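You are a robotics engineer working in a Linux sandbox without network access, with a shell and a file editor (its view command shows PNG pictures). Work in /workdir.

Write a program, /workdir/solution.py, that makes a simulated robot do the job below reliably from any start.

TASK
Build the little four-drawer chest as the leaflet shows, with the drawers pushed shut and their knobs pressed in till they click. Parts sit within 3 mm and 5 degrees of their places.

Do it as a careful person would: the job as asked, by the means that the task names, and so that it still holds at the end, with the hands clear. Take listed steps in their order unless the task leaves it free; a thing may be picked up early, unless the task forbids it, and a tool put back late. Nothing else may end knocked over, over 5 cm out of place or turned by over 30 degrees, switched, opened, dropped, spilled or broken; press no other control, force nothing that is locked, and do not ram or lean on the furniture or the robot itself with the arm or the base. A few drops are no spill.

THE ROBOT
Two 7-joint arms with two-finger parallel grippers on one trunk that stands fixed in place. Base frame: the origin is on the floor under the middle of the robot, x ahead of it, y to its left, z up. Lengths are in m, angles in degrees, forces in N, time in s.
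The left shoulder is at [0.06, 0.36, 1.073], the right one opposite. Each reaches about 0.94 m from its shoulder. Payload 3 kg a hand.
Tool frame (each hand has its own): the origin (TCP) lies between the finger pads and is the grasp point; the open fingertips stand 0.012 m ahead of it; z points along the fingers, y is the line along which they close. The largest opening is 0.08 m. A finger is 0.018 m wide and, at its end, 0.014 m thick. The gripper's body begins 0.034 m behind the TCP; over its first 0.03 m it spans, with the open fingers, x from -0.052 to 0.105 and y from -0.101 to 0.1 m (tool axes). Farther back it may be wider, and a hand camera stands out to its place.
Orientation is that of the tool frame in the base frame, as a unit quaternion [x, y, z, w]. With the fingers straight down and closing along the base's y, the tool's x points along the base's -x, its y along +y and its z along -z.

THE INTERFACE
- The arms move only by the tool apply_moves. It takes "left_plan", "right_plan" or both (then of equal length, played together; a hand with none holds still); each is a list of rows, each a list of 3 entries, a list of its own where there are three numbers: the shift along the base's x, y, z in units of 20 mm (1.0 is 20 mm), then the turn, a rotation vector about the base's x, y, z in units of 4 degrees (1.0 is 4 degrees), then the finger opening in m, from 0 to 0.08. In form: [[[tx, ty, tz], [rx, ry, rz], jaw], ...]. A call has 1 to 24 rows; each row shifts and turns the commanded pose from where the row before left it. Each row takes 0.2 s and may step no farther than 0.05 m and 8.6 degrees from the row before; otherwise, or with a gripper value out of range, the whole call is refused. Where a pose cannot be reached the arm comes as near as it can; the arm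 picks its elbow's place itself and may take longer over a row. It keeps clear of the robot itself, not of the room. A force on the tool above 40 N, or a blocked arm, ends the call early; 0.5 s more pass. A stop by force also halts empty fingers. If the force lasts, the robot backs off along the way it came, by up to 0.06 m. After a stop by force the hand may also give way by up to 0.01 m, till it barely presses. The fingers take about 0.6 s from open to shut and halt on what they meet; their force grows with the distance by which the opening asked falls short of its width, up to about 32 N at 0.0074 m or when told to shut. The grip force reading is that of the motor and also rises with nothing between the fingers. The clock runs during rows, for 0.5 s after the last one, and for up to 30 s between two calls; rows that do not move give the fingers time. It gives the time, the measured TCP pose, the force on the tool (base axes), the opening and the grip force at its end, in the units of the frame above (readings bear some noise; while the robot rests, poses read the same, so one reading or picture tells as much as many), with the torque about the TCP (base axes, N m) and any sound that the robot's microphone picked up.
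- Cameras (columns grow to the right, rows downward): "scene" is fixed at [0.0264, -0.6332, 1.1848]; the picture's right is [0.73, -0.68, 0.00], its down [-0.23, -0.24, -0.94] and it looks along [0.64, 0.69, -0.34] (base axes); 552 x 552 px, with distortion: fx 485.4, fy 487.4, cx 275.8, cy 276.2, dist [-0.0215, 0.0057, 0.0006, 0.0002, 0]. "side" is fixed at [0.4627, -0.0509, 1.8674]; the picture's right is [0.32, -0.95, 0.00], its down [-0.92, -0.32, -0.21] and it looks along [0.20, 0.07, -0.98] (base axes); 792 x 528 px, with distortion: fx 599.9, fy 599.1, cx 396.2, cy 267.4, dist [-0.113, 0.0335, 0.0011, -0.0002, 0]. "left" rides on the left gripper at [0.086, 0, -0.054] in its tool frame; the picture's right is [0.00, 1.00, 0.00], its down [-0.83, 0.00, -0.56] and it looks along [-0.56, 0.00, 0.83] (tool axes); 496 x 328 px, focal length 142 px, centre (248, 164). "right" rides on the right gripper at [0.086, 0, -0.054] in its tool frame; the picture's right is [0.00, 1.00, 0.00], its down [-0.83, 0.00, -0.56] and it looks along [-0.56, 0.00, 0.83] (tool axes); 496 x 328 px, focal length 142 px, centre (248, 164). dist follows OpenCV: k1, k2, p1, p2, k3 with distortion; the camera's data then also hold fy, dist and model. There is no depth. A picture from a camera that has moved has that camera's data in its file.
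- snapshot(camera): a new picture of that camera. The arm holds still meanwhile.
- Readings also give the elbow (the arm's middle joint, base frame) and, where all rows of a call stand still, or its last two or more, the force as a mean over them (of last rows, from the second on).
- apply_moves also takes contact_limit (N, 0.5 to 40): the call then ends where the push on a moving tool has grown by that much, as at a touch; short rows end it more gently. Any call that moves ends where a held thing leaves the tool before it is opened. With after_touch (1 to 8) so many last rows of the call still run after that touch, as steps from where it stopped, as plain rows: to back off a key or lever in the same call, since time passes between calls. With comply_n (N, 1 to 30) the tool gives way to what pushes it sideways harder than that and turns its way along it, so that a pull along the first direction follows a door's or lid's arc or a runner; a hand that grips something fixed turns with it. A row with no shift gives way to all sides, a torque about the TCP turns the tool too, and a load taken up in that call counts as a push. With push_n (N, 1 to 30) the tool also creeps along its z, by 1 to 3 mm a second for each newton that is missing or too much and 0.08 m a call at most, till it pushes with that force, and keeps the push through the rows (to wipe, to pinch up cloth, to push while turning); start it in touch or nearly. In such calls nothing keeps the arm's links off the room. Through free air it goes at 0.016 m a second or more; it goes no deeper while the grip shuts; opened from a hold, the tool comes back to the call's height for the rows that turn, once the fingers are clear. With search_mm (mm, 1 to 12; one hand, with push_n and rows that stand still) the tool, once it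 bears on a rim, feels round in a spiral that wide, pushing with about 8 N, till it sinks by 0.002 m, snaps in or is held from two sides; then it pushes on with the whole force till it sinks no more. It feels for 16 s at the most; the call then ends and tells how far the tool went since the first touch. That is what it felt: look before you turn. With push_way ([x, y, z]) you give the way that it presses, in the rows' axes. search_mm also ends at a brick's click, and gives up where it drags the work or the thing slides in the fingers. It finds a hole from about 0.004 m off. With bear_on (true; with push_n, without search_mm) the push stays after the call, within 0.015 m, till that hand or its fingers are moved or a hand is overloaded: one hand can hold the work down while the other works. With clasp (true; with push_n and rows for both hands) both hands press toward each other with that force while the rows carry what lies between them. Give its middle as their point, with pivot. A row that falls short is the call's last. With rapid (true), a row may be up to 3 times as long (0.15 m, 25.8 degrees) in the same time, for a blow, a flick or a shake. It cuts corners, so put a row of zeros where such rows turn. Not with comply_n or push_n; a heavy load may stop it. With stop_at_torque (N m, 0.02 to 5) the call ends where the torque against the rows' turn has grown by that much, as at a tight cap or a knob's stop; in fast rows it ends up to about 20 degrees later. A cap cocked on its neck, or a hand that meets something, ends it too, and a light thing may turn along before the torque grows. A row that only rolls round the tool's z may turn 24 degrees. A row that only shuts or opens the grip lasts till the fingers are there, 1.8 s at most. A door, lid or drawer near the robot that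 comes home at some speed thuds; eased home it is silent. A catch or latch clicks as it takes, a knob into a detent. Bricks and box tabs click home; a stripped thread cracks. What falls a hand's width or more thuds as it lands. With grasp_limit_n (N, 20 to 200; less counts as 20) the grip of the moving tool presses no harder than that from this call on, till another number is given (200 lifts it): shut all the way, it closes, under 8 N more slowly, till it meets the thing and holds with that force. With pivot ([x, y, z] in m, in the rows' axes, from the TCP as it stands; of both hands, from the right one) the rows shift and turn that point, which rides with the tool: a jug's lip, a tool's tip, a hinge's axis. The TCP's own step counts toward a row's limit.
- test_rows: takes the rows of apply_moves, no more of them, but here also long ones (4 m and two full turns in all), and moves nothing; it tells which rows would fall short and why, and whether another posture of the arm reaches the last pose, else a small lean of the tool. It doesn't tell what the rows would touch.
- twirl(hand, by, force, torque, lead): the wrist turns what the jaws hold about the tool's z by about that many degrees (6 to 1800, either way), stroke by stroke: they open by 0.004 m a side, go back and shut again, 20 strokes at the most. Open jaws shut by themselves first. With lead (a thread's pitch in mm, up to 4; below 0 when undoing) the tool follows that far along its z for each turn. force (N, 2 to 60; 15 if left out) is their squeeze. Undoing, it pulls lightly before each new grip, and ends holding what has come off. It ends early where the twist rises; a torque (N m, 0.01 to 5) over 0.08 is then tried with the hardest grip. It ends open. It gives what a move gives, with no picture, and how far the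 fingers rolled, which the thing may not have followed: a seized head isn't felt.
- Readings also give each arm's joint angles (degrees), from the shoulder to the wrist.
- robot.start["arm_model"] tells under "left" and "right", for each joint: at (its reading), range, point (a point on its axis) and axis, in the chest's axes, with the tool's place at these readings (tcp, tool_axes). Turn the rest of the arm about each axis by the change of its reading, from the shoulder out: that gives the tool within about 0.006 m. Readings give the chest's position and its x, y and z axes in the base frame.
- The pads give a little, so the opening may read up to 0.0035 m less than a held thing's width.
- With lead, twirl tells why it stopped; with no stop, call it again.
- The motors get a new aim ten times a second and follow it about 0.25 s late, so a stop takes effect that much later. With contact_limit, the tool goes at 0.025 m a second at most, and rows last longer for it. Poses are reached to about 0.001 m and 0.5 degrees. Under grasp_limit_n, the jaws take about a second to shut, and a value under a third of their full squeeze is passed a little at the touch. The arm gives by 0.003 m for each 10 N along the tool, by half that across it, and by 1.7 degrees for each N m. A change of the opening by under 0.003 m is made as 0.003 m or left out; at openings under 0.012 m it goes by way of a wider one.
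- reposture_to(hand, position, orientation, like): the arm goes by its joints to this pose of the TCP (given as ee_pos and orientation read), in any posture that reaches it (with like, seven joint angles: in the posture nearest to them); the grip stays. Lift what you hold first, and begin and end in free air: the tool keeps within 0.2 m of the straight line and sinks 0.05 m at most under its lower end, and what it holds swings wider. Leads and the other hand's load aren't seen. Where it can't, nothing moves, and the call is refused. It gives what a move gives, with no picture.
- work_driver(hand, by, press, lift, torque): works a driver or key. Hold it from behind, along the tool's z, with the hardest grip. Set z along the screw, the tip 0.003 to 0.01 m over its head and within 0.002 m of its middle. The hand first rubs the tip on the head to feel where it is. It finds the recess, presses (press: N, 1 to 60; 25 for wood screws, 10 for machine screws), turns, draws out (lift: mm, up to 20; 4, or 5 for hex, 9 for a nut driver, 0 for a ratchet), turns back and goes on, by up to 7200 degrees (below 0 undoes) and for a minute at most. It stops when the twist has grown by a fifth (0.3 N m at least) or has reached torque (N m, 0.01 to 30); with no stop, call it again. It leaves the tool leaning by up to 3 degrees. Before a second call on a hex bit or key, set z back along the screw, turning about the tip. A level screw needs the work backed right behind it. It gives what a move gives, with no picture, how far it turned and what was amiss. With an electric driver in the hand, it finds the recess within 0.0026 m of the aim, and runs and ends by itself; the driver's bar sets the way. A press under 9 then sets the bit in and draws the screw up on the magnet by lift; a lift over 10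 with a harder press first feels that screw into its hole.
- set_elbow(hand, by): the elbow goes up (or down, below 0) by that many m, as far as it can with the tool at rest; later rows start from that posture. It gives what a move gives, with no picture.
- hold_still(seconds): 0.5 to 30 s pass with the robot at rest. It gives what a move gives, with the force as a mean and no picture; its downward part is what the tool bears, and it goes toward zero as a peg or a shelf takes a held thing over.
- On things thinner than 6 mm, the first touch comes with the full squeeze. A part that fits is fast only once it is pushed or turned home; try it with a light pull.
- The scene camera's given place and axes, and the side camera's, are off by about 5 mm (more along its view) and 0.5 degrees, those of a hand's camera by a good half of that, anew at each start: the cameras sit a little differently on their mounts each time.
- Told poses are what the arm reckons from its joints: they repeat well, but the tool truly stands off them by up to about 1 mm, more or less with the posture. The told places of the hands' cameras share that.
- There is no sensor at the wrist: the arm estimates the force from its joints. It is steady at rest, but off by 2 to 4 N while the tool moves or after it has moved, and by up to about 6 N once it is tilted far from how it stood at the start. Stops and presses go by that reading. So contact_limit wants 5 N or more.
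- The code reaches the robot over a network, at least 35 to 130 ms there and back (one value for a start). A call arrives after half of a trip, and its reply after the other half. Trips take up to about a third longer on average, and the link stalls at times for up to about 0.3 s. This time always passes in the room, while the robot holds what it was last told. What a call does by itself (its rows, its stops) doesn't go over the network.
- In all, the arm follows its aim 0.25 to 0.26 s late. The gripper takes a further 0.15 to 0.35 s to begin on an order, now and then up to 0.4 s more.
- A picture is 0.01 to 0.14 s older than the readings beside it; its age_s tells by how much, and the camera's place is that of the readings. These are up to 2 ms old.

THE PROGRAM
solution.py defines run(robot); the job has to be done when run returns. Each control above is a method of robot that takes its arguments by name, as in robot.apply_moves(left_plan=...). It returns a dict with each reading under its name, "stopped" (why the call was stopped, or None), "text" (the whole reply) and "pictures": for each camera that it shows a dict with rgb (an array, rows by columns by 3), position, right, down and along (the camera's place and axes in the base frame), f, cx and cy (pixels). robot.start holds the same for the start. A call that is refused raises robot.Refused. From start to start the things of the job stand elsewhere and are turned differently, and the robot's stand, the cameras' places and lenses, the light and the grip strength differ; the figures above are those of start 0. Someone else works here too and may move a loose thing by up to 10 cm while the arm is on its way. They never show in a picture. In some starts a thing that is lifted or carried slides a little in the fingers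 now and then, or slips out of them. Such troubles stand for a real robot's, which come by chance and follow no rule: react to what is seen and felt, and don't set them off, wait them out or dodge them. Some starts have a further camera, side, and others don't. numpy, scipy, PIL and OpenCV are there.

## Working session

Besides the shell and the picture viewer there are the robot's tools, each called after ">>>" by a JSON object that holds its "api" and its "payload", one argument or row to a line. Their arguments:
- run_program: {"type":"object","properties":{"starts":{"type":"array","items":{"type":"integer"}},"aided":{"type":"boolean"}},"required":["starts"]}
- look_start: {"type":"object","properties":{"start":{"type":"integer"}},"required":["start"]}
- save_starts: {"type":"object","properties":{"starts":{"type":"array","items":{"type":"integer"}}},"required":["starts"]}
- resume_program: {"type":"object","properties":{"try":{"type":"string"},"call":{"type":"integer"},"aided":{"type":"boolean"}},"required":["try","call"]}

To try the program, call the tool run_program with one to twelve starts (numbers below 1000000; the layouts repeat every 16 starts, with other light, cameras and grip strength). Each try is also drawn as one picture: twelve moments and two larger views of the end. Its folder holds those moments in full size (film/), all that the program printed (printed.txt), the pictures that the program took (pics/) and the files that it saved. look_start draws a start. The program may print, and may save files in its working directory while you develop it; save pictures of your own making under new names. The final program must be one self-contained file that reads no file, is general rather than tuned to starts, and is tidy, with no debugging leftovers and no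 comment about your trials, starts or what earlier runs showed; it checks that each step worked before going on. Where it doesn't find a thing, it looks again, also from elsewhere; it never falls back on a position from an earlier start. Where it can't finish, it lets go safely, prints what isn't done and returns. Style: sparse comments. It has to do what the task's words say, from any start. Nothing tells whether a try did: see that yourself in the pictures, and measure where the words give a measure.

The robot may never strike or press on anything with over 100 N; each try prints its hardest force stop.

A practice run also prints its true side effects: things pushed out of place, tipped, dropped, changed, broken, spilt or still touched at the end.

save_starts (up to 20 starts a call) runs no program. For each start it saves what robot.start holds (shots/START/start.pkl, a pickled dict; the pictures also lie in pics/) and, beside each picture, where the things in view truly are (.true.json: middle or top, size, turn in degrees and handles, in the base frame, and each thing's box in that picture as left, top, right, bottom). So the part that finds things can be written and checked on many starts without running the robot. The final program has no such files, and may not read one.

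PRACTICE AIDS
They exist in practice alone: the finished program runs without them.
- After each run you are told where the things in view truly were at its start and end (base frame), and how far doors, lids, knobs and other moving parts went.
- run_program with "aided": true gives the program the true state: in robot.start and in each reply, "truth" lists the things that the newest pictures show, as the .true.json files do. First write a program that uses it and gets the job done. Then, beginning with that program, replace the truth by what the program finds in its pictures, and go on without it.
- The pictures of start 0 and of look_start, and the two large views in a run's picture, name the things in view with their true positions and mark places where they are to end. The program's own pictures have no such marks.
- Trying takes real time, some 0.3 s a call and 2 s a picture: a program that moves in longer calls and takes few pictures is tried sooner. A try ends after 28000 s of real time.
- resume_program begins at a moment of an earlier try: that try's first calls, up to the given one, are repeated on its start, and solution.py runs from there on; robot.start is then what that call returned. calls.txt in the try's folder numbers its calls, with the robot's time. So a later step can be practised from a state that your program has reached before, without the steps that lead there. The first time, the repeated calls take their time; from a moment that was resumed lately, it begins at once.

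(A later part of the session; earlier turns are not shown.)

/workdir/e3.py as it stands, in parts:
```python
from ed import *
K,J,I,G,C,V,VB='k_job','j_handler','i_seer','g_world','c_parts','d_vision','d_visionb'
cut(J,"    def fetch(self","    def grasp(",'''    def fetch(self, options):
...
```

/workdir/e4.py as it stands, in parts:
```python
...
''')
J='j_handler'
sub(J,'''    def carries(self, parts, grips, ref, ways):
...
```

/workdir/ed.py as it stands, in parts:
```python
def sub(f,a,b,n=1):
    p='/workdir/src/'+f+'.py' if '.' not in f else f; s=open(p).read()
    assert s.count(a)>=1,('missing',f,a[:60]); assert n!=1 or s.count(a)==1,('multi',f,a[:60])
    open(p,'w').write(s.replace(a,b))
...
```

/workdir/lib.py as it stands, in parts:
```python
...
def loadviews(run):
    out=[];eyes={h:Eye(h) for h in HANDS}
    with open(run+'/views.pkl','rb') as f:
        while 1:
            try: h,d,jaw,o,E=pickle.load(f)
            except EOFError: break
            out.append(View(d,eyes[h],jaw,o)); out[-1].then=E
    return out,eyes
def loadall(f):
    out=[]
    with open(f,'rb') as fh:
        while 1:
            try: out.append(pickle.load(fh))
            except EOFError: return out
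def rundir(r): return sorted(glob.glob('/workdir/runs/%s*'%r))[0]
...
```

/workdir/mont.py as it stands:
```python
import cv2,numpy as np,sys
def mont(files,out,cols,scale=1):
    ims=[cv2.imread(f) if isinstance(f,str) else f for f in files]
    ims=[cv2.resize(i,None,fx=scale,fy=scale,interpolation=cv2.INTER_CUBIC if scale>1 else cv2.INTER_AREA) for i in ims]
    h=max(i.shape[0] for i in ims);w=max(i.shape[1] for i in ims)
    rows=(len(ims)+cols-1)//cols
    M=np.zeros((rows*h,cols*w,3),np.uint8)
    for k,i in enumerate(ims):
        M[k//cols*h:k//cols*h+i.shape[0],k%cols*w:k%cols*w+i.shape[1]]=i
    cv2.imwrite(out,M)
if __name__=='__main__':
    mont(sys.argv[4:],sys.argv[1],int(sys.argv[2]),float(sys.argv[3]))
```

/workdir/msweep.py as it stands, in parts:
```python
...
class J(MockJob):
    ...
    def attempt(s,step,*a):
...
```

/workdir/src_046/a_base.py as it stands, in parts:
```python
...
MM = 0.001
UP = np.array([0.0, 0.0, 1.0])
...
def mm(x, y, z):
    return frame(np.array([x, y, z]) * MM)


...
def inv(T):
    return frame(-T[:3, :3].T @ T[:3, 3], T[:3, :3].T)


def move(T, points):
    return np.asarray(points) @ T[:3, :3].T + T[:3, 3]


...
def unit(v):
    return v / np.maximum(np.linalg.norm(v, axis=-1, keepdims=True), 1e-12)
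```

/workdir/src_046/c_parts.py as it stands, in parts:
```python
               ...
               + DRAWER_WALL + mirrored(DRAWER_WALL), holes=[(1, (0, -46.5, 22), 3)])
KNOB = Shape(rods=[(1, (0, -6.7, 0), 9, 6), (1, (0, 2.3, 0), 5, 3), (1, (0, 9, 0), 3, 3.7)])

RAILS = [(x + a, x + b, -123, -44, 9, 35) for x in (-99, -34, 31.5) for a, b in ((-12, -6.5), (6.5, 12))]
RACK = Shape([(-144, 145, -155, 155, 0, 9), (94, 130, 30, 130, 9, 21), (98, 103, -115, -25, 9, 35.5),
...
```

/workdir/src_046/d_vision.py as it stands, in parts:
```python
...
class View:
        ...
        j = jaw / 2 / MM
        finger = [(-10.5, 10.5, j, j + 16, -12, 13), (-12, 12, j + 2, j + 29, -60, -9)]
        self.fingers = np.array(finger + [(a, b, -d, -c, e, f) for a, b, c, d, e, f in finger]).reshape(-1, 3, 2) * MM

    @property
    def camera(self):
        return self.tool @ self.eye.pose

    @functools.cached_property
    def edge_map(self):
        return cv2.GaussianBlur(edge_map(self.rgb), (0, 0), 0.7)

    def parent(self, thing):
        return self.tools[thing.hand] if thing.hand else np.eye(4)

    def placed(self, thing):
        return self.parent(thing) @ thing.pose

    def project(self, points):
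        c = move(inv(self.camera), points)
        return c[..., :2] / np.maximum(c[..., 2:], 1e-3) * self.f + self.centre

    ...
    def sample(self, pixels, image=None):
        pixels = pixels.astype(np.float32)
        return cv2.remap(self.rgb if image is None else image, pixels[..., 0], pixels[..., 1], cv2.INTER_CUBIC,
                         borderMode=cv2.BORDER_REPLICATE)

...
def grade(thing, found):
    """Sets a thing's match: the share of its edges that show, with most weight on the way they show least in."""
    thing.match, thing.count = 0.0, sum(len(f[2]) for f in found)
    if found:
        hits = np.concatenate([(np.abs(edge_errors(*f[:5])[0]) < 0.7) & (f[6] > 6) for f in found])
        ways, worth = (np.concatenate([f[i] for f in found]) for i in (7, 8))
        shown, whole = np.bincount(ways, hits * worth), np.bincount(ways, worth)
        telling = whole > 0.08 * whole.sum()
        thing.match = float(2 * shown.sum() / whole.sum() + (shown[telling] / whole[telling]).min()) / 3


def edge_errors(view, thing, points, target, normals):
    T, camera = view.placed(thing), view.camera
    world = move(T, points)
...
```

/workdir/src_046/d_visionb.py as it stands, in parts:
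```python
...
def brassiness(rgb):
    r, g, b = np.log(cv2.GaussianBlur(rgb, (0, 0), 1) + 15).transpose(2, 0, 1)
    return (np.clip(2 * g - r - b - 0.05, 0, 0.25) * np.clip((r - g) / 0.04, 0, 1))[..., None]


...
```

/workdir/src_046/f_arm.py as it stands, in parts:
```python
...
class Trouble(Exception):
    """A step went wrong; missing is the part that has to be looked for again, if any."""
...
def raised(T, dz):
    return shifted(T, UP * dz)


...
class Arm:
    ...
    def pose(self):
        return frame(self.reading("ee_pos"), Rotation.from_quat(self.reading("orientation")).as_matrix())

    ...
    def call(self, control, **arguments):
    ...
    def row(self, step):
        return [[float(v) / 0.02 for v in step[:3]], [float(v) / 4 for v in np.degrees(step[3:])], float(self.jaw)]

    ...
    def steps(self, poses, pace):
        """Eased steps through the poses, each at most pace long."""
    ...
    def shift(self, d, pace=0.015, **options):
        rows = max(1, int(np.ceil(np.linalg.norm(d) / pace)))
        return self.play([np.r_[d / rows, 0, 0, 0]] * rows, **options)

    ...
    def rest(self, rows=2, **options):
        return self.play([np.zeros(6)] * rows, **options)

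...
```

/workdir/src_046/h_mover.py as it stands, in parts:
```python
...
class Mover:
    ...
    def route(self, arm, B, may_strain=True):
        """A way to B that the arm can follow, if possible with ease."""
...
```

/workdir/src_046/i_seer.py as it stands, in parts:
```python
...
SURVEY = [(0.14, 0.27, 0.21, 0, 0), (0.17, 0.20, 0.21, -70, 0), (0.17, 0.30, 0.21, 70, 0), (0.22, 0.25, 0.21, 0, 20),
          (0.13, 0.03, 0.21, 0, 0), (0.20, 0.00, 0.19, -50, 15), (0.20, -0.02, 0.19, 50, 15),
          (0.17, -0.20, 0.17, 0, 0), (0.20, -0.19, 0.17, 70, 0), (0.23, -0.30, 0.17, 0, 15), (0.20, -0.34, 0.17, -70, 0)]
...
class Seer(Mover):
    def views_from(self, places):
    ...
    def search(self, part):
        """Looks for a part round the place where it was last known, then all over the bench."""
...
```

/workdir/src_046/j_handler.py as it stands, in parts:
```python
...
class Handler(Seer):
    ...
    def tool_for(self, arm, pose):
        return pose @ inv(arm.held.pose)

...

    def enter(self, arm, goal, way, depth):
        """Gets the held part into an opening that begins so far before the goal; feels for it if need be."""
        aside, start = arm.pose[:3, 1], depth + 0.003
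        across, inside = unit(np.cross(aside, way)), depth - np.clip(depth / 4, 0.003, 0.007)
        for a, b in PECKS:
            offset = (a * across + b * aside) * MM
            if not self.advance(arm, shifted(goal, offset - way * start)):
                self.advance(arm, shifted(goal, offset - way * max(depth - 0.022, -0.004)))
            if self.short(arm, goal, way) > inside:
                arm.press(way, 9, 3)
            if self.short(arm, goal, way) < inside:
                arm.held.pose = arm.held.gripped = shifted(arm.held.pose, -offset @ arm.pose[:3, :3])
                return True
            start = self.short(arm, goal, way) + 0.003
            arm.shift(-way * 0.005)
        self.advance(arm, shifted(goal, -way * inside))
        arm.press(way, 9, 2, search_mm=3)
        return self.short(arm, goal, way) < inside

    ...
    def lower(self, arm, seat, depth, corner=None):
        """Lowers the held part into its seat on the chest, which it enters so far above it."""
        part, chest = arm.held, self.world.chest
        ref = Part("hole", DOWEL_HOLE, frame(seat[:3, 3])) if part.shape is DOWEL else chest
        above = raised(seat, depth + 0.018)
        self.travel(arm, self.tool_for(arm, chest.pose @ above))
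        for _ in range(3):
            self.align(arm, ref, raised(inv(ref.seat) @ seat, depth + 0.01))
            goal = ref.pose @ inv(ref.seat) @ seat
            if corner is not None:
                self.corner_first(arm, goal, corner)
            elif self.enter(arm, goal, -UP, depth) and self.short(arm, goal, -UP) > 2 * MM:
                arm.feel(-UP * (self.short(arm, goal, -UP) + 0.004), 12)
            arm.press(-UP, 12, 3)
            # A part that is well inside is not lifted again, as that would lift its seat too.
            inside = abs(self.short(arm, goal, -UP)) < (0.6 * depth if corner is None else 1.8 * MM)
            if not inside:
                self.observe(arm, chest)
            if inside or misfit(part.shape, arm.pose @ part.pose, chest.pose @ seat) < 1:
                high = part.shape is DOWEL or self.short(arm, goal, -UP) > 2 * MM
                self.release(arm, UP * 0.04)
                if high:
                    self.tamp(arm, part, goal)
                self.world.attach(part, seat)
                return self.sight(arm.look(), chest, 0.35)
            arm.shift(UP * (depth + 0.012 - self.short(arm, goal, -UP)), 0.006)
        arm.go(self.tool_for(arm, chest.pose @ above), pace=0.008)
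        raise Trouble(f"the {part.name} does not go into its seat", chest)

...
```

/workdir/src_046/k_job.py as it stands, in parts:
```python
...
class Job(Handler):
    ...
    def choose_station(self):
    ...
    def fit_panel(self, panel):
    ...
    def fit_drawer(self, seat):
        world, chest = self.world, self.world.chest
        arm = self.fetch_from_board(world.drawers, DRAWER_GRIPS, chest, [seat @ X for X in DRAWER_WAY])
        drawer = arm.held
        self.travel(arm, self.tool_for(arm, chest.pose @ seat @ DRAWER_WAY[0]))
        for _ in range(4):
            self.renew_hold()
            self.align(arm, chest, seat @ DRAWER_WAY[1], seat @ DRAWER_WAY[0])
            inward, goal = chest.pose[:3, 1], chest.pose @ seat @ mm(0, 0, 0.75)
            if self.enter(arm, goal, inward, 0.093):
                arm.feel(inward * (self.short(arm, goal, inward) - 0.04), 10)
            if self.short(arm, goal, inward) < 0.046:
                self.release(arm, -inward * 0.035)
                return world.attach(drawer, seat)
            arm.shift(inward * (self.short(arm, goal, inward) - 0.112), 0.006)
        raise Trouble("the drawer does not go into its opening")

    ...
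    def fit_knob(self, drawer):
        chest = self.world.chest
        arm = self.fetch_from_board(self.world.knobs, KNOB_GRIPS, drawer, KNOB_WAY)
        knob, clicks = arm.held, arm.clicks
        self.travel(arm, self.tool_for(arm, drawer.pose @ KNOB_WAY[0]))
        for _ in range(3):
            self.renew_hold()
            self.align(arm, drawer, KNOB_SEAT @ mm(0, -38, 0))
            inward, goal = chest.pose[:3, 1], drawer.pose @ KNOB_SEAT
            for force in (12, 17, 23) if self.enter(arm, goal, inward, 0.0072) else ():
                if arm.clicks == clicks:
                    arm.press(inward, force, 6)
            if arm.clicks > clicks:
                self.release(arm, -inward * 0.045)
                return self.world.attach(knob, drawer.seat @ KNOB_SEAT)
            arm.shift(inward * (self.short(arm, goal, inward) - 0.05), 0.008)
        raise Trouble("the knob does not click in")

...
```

```bash
cd /workdir && cat > q14.py <<'E'
"""knob press statistics"""
import glob,re,sys
import numpy as np
from collections import Counter
C=Counter()
for d in sorted(glob.glob('runs/0[3-9]*')):
    try: L=open(d+'/trace.txt').read().split('\n')
    except Exception: continue
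    seq=None; out=[]
    for l in L:
        if l.startswith('# # '): on='fit_knob' in l; seq=None
        if l.startswith('# held') and 'knob' in l: seq=[]
        if l and l[0]!='#' and seq is not None:
            p=np.array(re.search(r'\[(.*?)\]',l.split('}')[-1])[1].split(),float) if '{' in l else None
            m=re.search(r"push_n': (\d+)",l)
            if m or 'stopped in row' in l or 'snap' in l: seq.append(((m[1] if m else 't'),p))
            if 'snap' in l:
                e=seq[-1][1]
                out.append(' '.join('%s%s'%(k,'(%.1f)'%np.hypot(*(q-e)[:2]) if k!='t' and q is not e else '') for k,q in seq)); C[seq[-1][0]]+=1; seq=None
    if out: print(d[5:],' | '.join(out))
print(C)
E
python3 q14.py | cut -c1-260
```

```text
030_start19 t | t | t 12 | t
030_start20 t | t 12 | t | t
030_start22 t | t 12 | t | t 9(1.5) 12
033_start24 t 9(1.6) 12 | t 9(5.7) t 9(6.2) t 9(5.9) t | t | t
033_start26 t | t | t 12(29.6) 17(14.6) 23 | t 9(2.9) 12
033_start29 t 9 | t | t | t 9(7.8) t 9(7.3) t 9(7.3) t 9(7.6) t 9(7.0) t 9(7.1) t 9(2.4) 12
040_start42 t
040_start44 t | t 9(1.9) 12 | t 9(1.6) t | t 12
043_start34 t 12 | t | t 12 | t 12
043_start58 t 9 | t 9 | t | t
044_start37 t 9(2.5) 12 | t | t 9(1.7) 12 | t 12
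044_start65 t 12 | t | t | t 9
045_start48 t | t 9 | t 12 | t 9
045_start51 t 9(6.8) t 9(6.6) t 9(5.7) t | t 12 | t | t 9(6.4) t 9(7.1) t 9(6.4) t 9(2.5) 12
045_start52 t | t | t 12 | t 12
045_start62 t 12 | t | t | t
046_start55 t | t 9 | t | t
046_start56 t | t | t 9 | t 9(2.1) 12
046_start57 t | t | t
046_start61 t | t | t 12 | t
Counter({'t': 43, '12': 24, '9': 8, '23': 1})
```

```bash
cd /workdir && cat q6.py | head -30; cat > q15.py <<'E'
"""slips: time since grasp, height above grasp, outcome"""
import glob,re,sys
import numpy as np
n=0
for d in sorted(glob.glob('runs/0[2-9]*')):
    try: L=open(d+'/trace.txt').read().split('\n')
    except Exception: continue
    if not any('survey' in l for l in L): continue
    n+=1; last=None; g=None; w0={}
    try: pr=open(d+'/printed.txt').read()
    except Exception: pr=''
    for i,l in enumerate(L):
        if l and l[0]!='#':
            f=l.split(); t=float(f[0]); h=f[1]
            m=re.search(r'\[\s*([-\d.]+)\s+([-\d.]+)\s+([-\d.]+)\s*\] r',l); w=re.search(r' w(0\.\d+)',l)
            if m and w:
                p=np.array(m.groups(),float); w=float(w[1])
                if w<w0.get(h,0)-0.002 and w>0.003: g=(t,p)
                w0[h]=w; last=(t,p)
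        if 'TROUBLE' in l and ('slipped' in l or 'slid' in l):
            print(d[5:],l[14:].split(' sl')[0],'dt%.1f'%(last[0]-g[0]),(last[1]-g[1]).round(),'FAILED: '+re.search('Not finished: (.*?) -',pr)[1] if 'Not finished' in pr else '')
print(n)
E
python3 q15.py
```

```text
from lib import *
for d in sorted(glob.glob('runs/0*')):
    try: E=loadall(d+'/troubles.pkl')
    except Exception: continue
    L=[l for l in open(d+'/trace.txt') if l[0]!='#']
    for e in E:
        if 'slipped' in e['msg']:
            s=e['state']; t=s['time_s']; prev=[l for l in L if float(l.split()[0])<t-0.01][-1]; h='left' if prev.split()[1]=='l' else 'right'
            p=np.array(re.search(r'\[([-\d. ]+)\] r',prev).group(1).split(),float)
            print(d[5:],e['msg'][4:16],'dt %.1f'%(t-float(prev.split()[0])),np.round(np.array(s[h+'_ee_pos'])*1e3-p),s[h+'_gripper_width'],(s['stopped'] or '')[:110], re.findall('heard.*',s['text']))
026_start12 top dt2.5 [ 1. -0. 12.] FAILED: the right hand did not get to its place
027_start12 middle panel dt2.5 [ 0. -0. 11.] FAILED: no way to take a knob
027_start12 top dt2.5 [-0. -0. 11.] FAILED: no way to take a knob
027_start14 top dt2.5 [-0. -0. 12.] 
027_start14 drawer dt0.9 [0. 0. 0.] 
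027_start5 middle panel dt2.7 [-0.  0. 12.] 
027_start5 middle panel dt2.7 [ 0.  0. 12.] 
027_start5 back panel dt2.6 [-0.  0. 12.] 
027_start5 top dt2.6 [-0. -0. 11.] 
030_start20 right side panel dt2.6 [ 0. -0. 12.] 
030_start24 right side panel dt2.6 [-0.  0. 12.] FAILED: the dowel was not found
033_start27 left side panel dt0.0 [0. 0. 0.] FAILED: the left side panel was not found
040_start33 drawer dt2.5 [-0.  0. 12.] FAILED: no way to take a drawer
040_start42 drawer dt1.0 [0. 0. 0.] FAILED: the knob was not found
040_start44 dowel dt2.7 [-0. -0. 12.] 
040_start44 drawer dt2.6 [-0.  0. 11.] 
040_start47 dowel dt2.5 [-0. -0. 12.] FAILED: the left side panel was not found
040_start47 left side panel dt2.5 [ 1. -0. 12.] FAILED: the left side panel was not found
044_start39 drawer has dt18.4 [-210.  239.   15.] FAILED: the knob was not found
044_start39 knob dt38.3 [-29. 374.  18.] FAILED: the knob was not found
044_start41 right side panel dt2.6 [ 0.  1. 12.] FAILED: the right side panel was not found
044_start41 right side panel dt2.7 [ 0.  0. 12.] FAILED: the right side panel was not found
044_start46 drawer has dt10.4 [-238.  236.   13.] FAILED: the drawer was not found
045_start48 top dt2.7 [-0.  0. 12.] 
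046_start55 right side panel dt2.6 [ 0. -0. 13.] 
046_start56 drawer dt1.0 [-0.  0.  0.] 
046_start56 drawer dt4.4 [-32.  -1.  42.] 
44
```

```bash
cd /workdir && ls runs/040_start33 runs/040_start33/pics | head -20; cat devlib.py | head -60; cat x1.py | head -30; for r in 030_start24 040_start33 040_start42; do echo $r; grep TROUBLE runs/$r/trace.txt | cut -c11- | tr '\n' ';'; echo; done
```

```text
runs/040_start33:
calls.txt
events.pkl
film
film.png
pics
printed.txt
solution.py
trace.txt
troubles.pkl
views.pkl

runs/040_start33/pics:
000_left.json
000_left.png
000_right.json
000_right.png
000_scene.json
000_scene.png
000_side.json

import pickle
np.set_printoptions(suppress=True,linewidth=200)
def show(T):
    return '%s r%s'%(np.round(T[:3,3]*1000,1),np.round(Rotation.from_matrix(T[:3,:3]).as_euler('xyz',degrees=True),1))
def truth_things(truth):
    out=[]
    for t in [t for t in truth if 'foot_top_z' in t]:
        x,y,z=t['centre']; T=flat(x,y,t['foot_top_z'][0],t['yaw']); n=t['name']
        m={'chest plinth':(PLINTH,mm(0,0,0)),'left side panel':(LEFT_SIDE,mm(-3,0,0)),'right side panel':(RIGHT_SIDE,mm(3,0,0)),'middle panel':(MIDDLE,mm(0,0,0)),'back panel':(BACK,mm(0,0,0)),'dowel':(DOWEL,mm(0,0,0)),'chest top':(TOP,mm(0,0,0)),'small drawer':(DRAWER,mm(0,0,0)),'drawer knob':(KNOB,mm(0,0,10))}
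        if n in m: out.append(Thing(n,m[n][0],T@m[n][1]))
    return out
def tr(arm,name):
    return [(t['centre'],t['yaw'],t['tilt']) for t in arm.state['truth'] if t['name']==name]
def say(arm,tag,r=None):
    extra='' if r is None else ' | '.join(l for l in r['text'].split('\n') if not l.startswith(('left_','right_','chest','time_s','left joints','right joints')))
    print(tag,show(arm.pose),'F',arm.force,'M',arm.reading('torque'),'w',arm.width,extra)
_call=Arm.call
def _traced(self,control,**a):
    r=_call(self,control,**a)
    extra=' | '.join(l for l in r['text'].split('\n') if not l.startswith(('left_','right_','chest','time_s','left joints','right joints','stops so far')))
    opts={k:v for k,v in a.items() if not k.endswith('_plan') and k not in('like','orientation','position')}
    n=len(a.get(self.hand+'_plan',[]))
    with open('trace.txt','a') as f: f.write('%.1f %s %s n%d %s %s F%s w%.4f %s @e%s q%s\n'%(r['time_s'],self.hand[0],control[:5],n,opts or '',show(self.pose),self.force,self.width,extra[:200],np.round(self.reading('elbow')*100).astype(int).tolist(),np.round(np.degrees(self.joints)).astype(int).tolist()))
    return r
Arm.call=_traced
_LOG=[]
_View=View.__init__
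def _logged(self,picture,eye,jaw,other_tool=None):
    _View(self,picture,eye,jaw,other_tool)
    d={k:(np.asarray(v,np.uint8) if k=='rgb' else v) for k,v in picture.items()}
    with open('views.pkl','ab') as f: pickle.dump((eye.hand,d,jaw,other_tool,eye.pose),f)
View.__init__=_logged

def run(robot):
    left,right=make_arms(robot,None); arm=left
    Arm.safe_rows=lambda s,steps:len(steps)
    def tru():
        r=robot.snapshot(camera='left'); return [t for t in r['truth'] if t['name']=='chest plinth'][0]
    arm.go(tool_at((0.66,0.06,0.93),0))
    for chord,dz in ((60,0.0185),(44,0.024)):
        t=tru(); c=np.array(t['centre']); P=flat(c[0],c[1],0.74,t['yaw'])
        sx,sy=min(((a,b) for a in (-1,1) for b in (-1,1)),key=lambda s:move(P,(s[0]*.092,s[1]*.072,0))@(1,-0.3,0))
        corner=move(P,(sx*0.092,sy*0.072,0)); d=P[:3,:3]@unit(np.array([-sx,-sy,0.]))
        p=corner+d*(chord/2-9)*MM+UP*dz
        G=tool_at(p,np.degrees(np.arctan2(d[1],d[0])))
        arm.go(raised(G,0.05),jaw=0.08); arm.go(G,pace=0.008); arm.grip(0); arm.rest(5); print('w',arm.width,c,tru()['centre'],arm.force)
        arm.shift(UP*0.015,0.005); arm.rest(5); t=tru(); print('lifted w',arm.width,t['centre'],t.get('tilt'),arm.force)
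        arm.shift(-UP*0.015,0.005); arm.grip(0.08); arm.shift(UP*0.1)
030_start24
the dowel was not found;the dowel was not found;the right side panel slipped out of the fingers;the dowel is not in its seat;the dowel was not found;the dowel was not found;the dowel was not found;the dowel was not found;the dowel was not found;the dowel was not found;
040_start33
the drawer slipped out of the fingers;no way to take a drawer;no way to take a drawer;no way to take a drawer;no way to take a drawer;no way to take a drawer;no way to take a drawer;
040_start42
the drawer slipped out of the fingers;the drawer does not go into its opening;the right hand did not get to its place;the drawer is not where it was;the knob is not where it was;the knob was not found;the knob was not found;the knob was not found;the knob was not found;the knob was not found;the knob was not found;
```

```bash
cd /workdir && cat > /tmp/a.py <<'E'
import sys; sys.path.insert(0,'/workdir')
from lib import *
from mont import mont
ims=[]
for r,idx in (('030_start24',-3),('040_start33',-2),('040_start42',-3),('046_start57',123)):
    V,eyes=loadviews(rundir(r)); print(r,len(V))
    if r=='030_start24':
        E=loadall(rundir(r)+'/events.pkl'); print([ (t['name'],t['centre'],t.get('tilt')) for t in E[-1]['truth'] if 'dowel' in t['name']]); idx=E[-1]['n']+1
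    v=V[idx]; ims.append(cv2.resize(np.clip(v.rgb[::-1,::-1,::-1]*1.3,0,255).astype(np.uint8)[50:],None,fx=1.5,fy=1.5,interpolation=cv2.INTER_CUBIC))
cv2.imwrite('/tmp/a.png',np.vstack([np.hstack(ims[:2]),np.hstack(ims[2:])]))
E
python3 /tmp/a.py
```

```text
030_start24 299
[('dowel', [0.732, 0.001, 0.883], 1), ('dowel', [0.727, 0.135, 0.859], 2)]
040_start33 100
040_start42 274
046_start57 155
```

View /tmp/a.png

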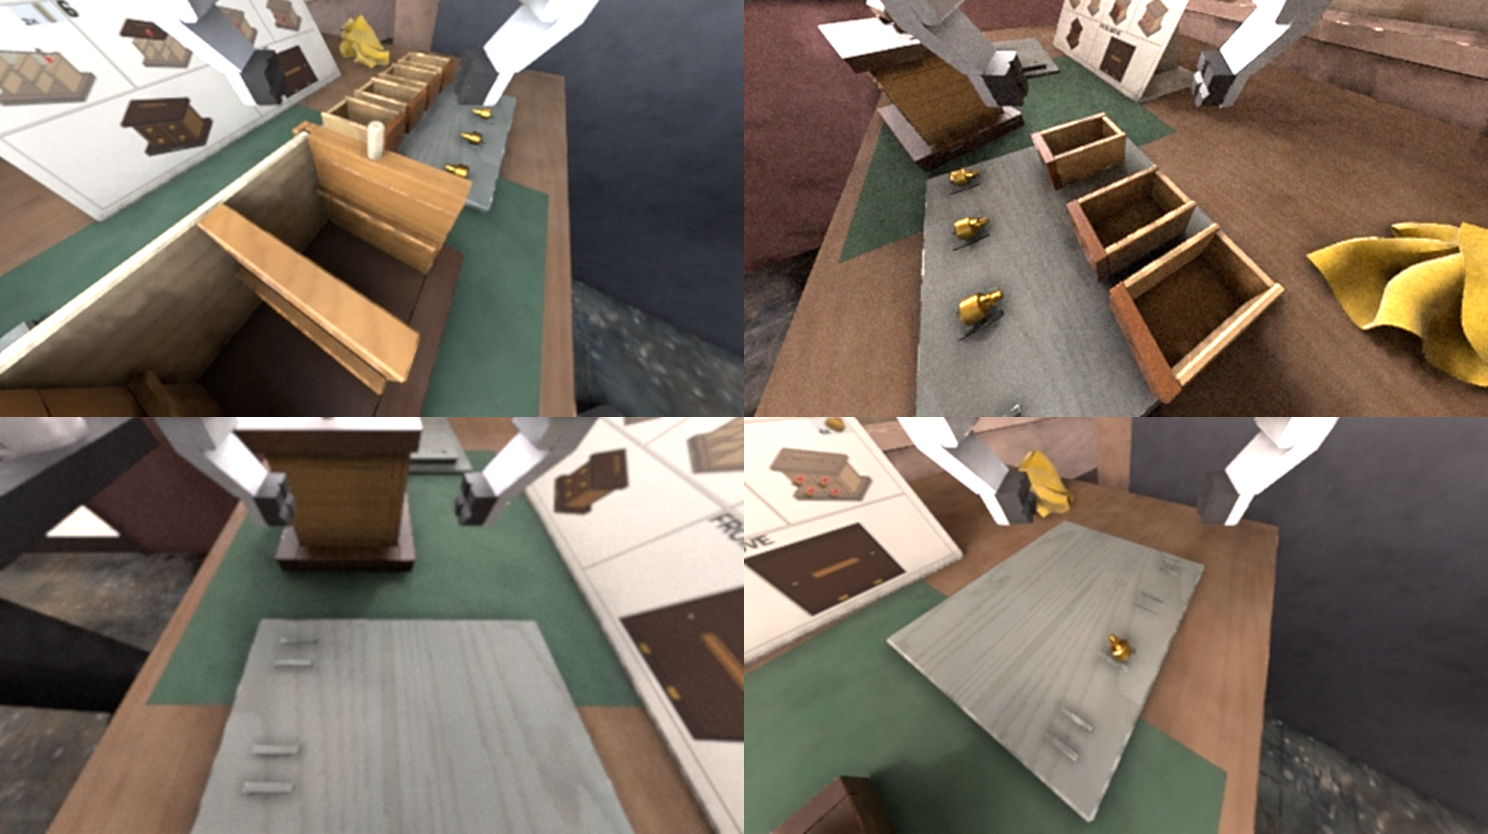

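```bash
cd /workdir && for r in 033_start27 040_start47 044_start41; do echo == $r; grep -n -B7 "panel slipped" runs/$r/trace.txt | tail -8 | cut -d- -f2- | sed 's/@e.*//; s/  */ /g' | cut -c1-230; done; grep -h "left the tool" runs/04*/trace.txt | head -2 | cut -c1-400
```

```text
== 033_start27
176.7 l apply n5 [673.7 412.9 873. ] r[-179.7 -0. -177.9] F[-0.4 -0.5 -0.2] w0.0320 
# sight v26 left side panel m0.94 [673.2 413.1 747. ] r[ -0. 0. -87.9] TRUE[-0.3 -1.1 2. ]
179.0 l apply n8 {'contact_limit': 6} [674.1 412. 836.8] r[-179.7 -0. -177.9] F[-0.2 -0.2 2.2] w0.0320 
180.1 l apply n1 [673.1 412.5 836.5] r[-180. 0.3 -177.9] F[0.2 0.4 1.7] w0.0120 
181.1 l apply n2 [673.1 412.5 836.5] r[-180. 0.3 -177.9] F[0.2 0.3 1.9] w0.0120 
182.6 l apply n5 [673.8 412.5 848.7] r[-180. 0.3 -177.9] F[ 0.4 0.3 -1. ] w0.0120 
188.2 l apply n24 [731.2 133.9 951.5] r[ 179.9 0.3 -177.4] F[0.3 1.4 0.3] w0.0044 heard: thud 
111:# TROUBLE the left side panel slipped out of the fingers
== 040_start47
# sight v37 left side panel m0.62 [674.8 376.7 749.2] r[ -0. 0. -90.9] TRUE[-0.7 0.3 -0.2]
213.4 l apply n5 [674.6 376.5 874.7] r[-179.9 -0.1 179.1] F[-0.2 1.2 -0.2] w0.0317 
# sight v38 left side panel m0.63 [674.6 376.6 749.3] r[ -0. 0. -91.2] TRUE[-0.5 0.4 -0.3]
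215.8 l apply n8 {'contact_limit': 6} [674.9 376.4 839.2] r[-179.9 -0.1 179.1] F[ 0.8 -0.2 0.2] w0.0317 
217.0 l apply n1 [674.1 376.8 838.8] r[-179.9 -0.1 179.1] F[0.2 0.7 0.3] w0.0120 
217.9 l apply n2 [674. 376.8 838.8] r[-179.9 -0.1 179.1] F[0.4 0.7 0. ] w0.0120 
219.5 l apply n5 [674.8 376.6 851.2] r[-179.9 -0.1 179.1] F[-0.6 0. -1.3] w0.0120 
107:# TROUBLE the left side panel slipped out of the fingers
== 044_start41
# sight v39 right side panel m0.81 [693.3 283.6 747.9] r[ -0. -0. -91.1] TRUE[ 0.7 -0.6 1.1]
253.2 l apply n1 [693.6 283.2 874.5] r[179.9 -0. 178.9] F[-0.4 0.3 0.4] w0.0325 
# sight v40 right side panel m0.90 [693.4 283.6 748. ] r[ -0. -0. -90.9] TRUE[ 0.6 -0.6 1. ]
255.5 l apply n8 {'contact_limit': 6} [693.1 283.2 838.2] r[179.9 -0. 178.9] F[-0.2 -1.2 0.8] w0.0325 
256.9 l apply n1 [693.1 283.2 838.3] r[179.9 -0. 178.9] F[ 0. -1.2 0.9] w0.0120 
258.0 l apply n2 [693.1 283.2 838.3] r[179.9 -0. 178.9] F[-0.3 -1.3 1. ] w0.0120 
259.6 l apply n5 [693.1 283.6 850.1] r[179.9 -0. 178.9] F[-0.3 -0.6 -0.3] w0.0120 
118:# TROUBLE the right side panel slipped out of the fingers
```

```bash
cd /workdir && cat > q16.py <<'E'
"""knob sights: match, brass share where it is believed and 25 mm aside"""
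from lib import *
rows=[]
def brass(v,T):
    B=brassiness(v.rgb)[...,0]
    pts=move(T,np.mgrid[-5:5.1:2.5,-11:3:2.5,0:1].reshape(3,-1).T*MM)
    return float(v.sample(v.project(pts)[None],B).mean())
for d in sorted(glob.glob('runs/04[0-9]*')):
    E=[e for e in loadall(d+'/events.pkl') if e['kind']=='sight' and e['i']>=12]
    if not E: continue
    V,_=loadviews(d)
    for e in E:
        v=V[e['n']]; v.eye.pose=e['eye']; c=move(e['after'],KNOB.middle)
        err=min((np.linalg.norm((np.array(t['centre'])-c)[:2]) for t in e['truth'] if 'knob' in t['name']),default=1)
        rows.append((e['match'],err*1e3,brass(v,e['after']),brass(v,e['after']@mm(25,0,0)),brass(v,e['after']@mm(0,30,0))))
        if e['match']<0.45 or err>0.004: print(d[5:],e['n'],np.round(rows[-1],2))
R=np.array(rows); ok=R[:,1]<4
print(len(R),np.percentile(R[ok],[0,2,10,50,90,98,100],axis=0).round(3))
E
python3 q16.py
```

```text
040_start42 123 [ 0.37 74.17  0.    0.    0.  ]
040_start44 118 [0.77 7.53 0.17 0.   0.  ]Traceback (most recent call last):
  File "/workdir/q16.py", line 9, in <module>
    E=[e for e in loadall(d+'/events.pkl') if e['kind']=='sight' and e['i']>=12]
                  ~~~~~~~^^^^^^^^^^^^^^^^^
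  File "/workdir/lib.py", line 71, in loadall
    with open(f,'rb') as fh:
         ~~~~^^^^^^^^
FileNotFoundError: [Errno 2] No such file or directory: 'runs/041_start0/events.pkl'
```

```bash
cd /workdir && sed -i "s#glob.glob('runs/04\[0-9\]\*')#glob.glob('runs/04[03-9]*')#" q16.py && python3 q16.py
```

```text
040_start42 123 [ 0.37 74.17  0.    0.    0.  ]
040_start44 118 [0.77 7.53 0.17 0.   0.  ]
044_start39 242 [ 0.38 75.69  0.    0.    0.  ]
044_start39 247 [ 0.65  5.12  0.22  0.   -0.  ]
044_start39 248 [0.6  6.36 0.16 0.   0.  ]
046_start57 106 [0.44 4.83 0.21 0.   0.  ]
046_start57 122 [0.41 2.51 0.25 0.   0.  ]
046_start57 127 [0.5  5.63 0.23 0.   0.  ]
046_start57 135 [ 0.63  7.45  0.13  0.   -0.  ]
046_start57 136 [0.57 7.85 0.12 0.   0.01]
046_start57 141 [0.43 1.85 0.25 0.   0.  ]
046_start57 148 [0.35 2.04 0.25 0.   0.  ]
046_start57 154 [0.39 1.34 0.25 0.   0.  ]
046_start61 101 [0.58 7.39 0.16 0.   0.01]
046_start61 108 [ 0.63 10.83  0.08  0.    0.05]
175 [[ 0.347  0.033  0.218 -0.    -0.   ]
 [ 0.432  0.151  0.23  -0.    -0.   ]
 [ 0.536  0.341  0.24   0.     0.   ]
 [ 0.715  1.089  0.248  0.     0.   ]
 [ 0.818  2.248  0.25   0.001  0.002]
 [ 0.853  3.069  0.251  0.009  0.006]
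 [ 0.951  3.7    0.251  0.014  0.008]]
```

```bash
cd /workdir && cat > /tmp/e.py <<'E'
import sys; sys.path.insert(0,'/workdir')
from ed import *
sub('j_handler','''    def enter(self, arm, goal, way, depth):
        """Gets the held part into an opening that begins so far before the goal; feels for it if need be."""
        aside, start = arm.pose[:3, 1], depth + 0.003
        across, inside = unit(np.cross(aside, way)), depth - np.clip(depth / 4, 0.003, 0.007)
''','''    def enter(self, arm, goal, way, depth, sunk):
        """Gets the held part to sink so far into an opening of this depth before the goal; feels for it if need be."""
        aside, start = arm.pose[:3, 1], depth + 0.003
        across, inside = unit(np.cross(aside, way)), depth - sunk
''')
sub('j_handler','self.enter(arm, goal, -UP, depth) and','self.enter(arm, goal, -UP, depth, min(depth / 4, 0.007)) and')
sub('k_job','self.enter(arm, goal, inward, 0.093)','self.enter(arm, goal, inward, 0.093, 0.007)')
sub('k_job','self.enter(arm, goal, inward, 0.0072)','self.enter(arm, goal, inward, 0.0072, 0.0046)')
sub('d_vision','''(shown[telling] / whole[telling]).min()) / 3
''','''(shown[telling] / whole[telling]).min()) / 3
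        if thing.shape is KNOB and not thing.hand:  # its colour tells more than its edges
            core = move(thing.pose, KNOB_CORE)[None]
            thing.match = thing.match / 2 + 2 * np.mean([view.sample(view.project(core), view.brass) for view, *_ in found])
''')
sub('d_vision','''    def parent(self, thing):''','''    @functools.cached_property
    def brass(self):
        return brassiness(self.rgb)[..., 0]

    def parent(self, thing):''')
sub('b_shapes' if 'KNOB = ' in open('/workdir/src/b_shapes.py').read() else 'c_parts','''(1, (0, 9, 0), 3, 3.7)])
''','''(1, (0, 9, 0), 3, 3.7)])
KNOB_CORE = np.mgrid[-5:6:2.5, -11:3:2.5, 0:1].reshape(3, -1).T * MM
''')
E
python3 /tmp/e.py; cat > x2.py <<'E'
exec(open('/workdir/x0.py').read()) if False else None
E
python3 - <<'E'
s=open('/workdir/x0.py').read()
s+='''
# deliberate drops of panels on their way, to see how they lie
_lower=Handler.lower
def _drop(self,arm,seat,depth,corner=None):
    part=arm.held; W=self.world; k=W.panels.index(part); rng=np.random.default_rng(int(abs(W.bench.pose[1,3])*1e7))
    if k<rng.integers(3): return _lower(self,arm,seat,depth,corner)
    rng=np.random.default_rng(int(abs(arm.pose[1,3])*1e7))
    way=self.route(arm,self.tool_for(arm,W.chest.pose@raised(seat,depth+0.018))); steps=arm.steps(way,0.03)
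    z=np.cumsum([s[2] for s in steps]); first=int(z.argmax()); last=max(i for i,s in enumerate(steps) if np.hypot(*s[:2])>0.002)
    n=int(rng.integers(first,last)); rows=[arm.row(s) for s in steps[:n]]; arm.jaw=0.02; rows+=[arm.row(s) for s in steps[n:n+4]]
    arm.held=None
    for i in range(0,len(rows),24): arm.call('apply_moves',**{arm.hand+'_plan':rows[i:i+24]})
    part.pose,part.hand=arm.pose@part.pose,None; last=part.pose; part.pose=None; arm.rest(4); arm.shift(UP*0.05)
    n0=_N[0]; x,y,_=move(inv(W.bench.pose),last[:3,3]); x=np.clip(x,0.05,0.22)
    views=self.views_from([(x,y,0.19,h,10) for h in (-60,0,60)])+self.views_from(SURVEY[:7])
    try: raise Trouble('dropped %d %d %d'%(k+1,n0,_N[0]))
    except Trouble: pass
    t=[t for v in views for t in v.truth if t['name']==part.name][-1:]
    with open('drops.pkl','ab') as f: pickle.dump((k+1,n0,_N[0],last,t),f)
    print(part.name,'at',np.round(last[:3,3]*1e3),[(a['centre'],a['yaw'],a.get('tilt')) for a in t])
Handler.lower=_drop
def _stop(self,seat): raise SystemExit
def _b(self):
    self.attempt(self.find_bench); self.attempt(self.survey); self.choose_station(); self.attempt(self.bring_plinth)
    for panel in self.world.panels: self.fit_panel(panel)
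Job.build=_b
'''
open('/workdir/x2.py','w').write(s)
E
python3 build.py x2.py
```

```text
(no output)
```

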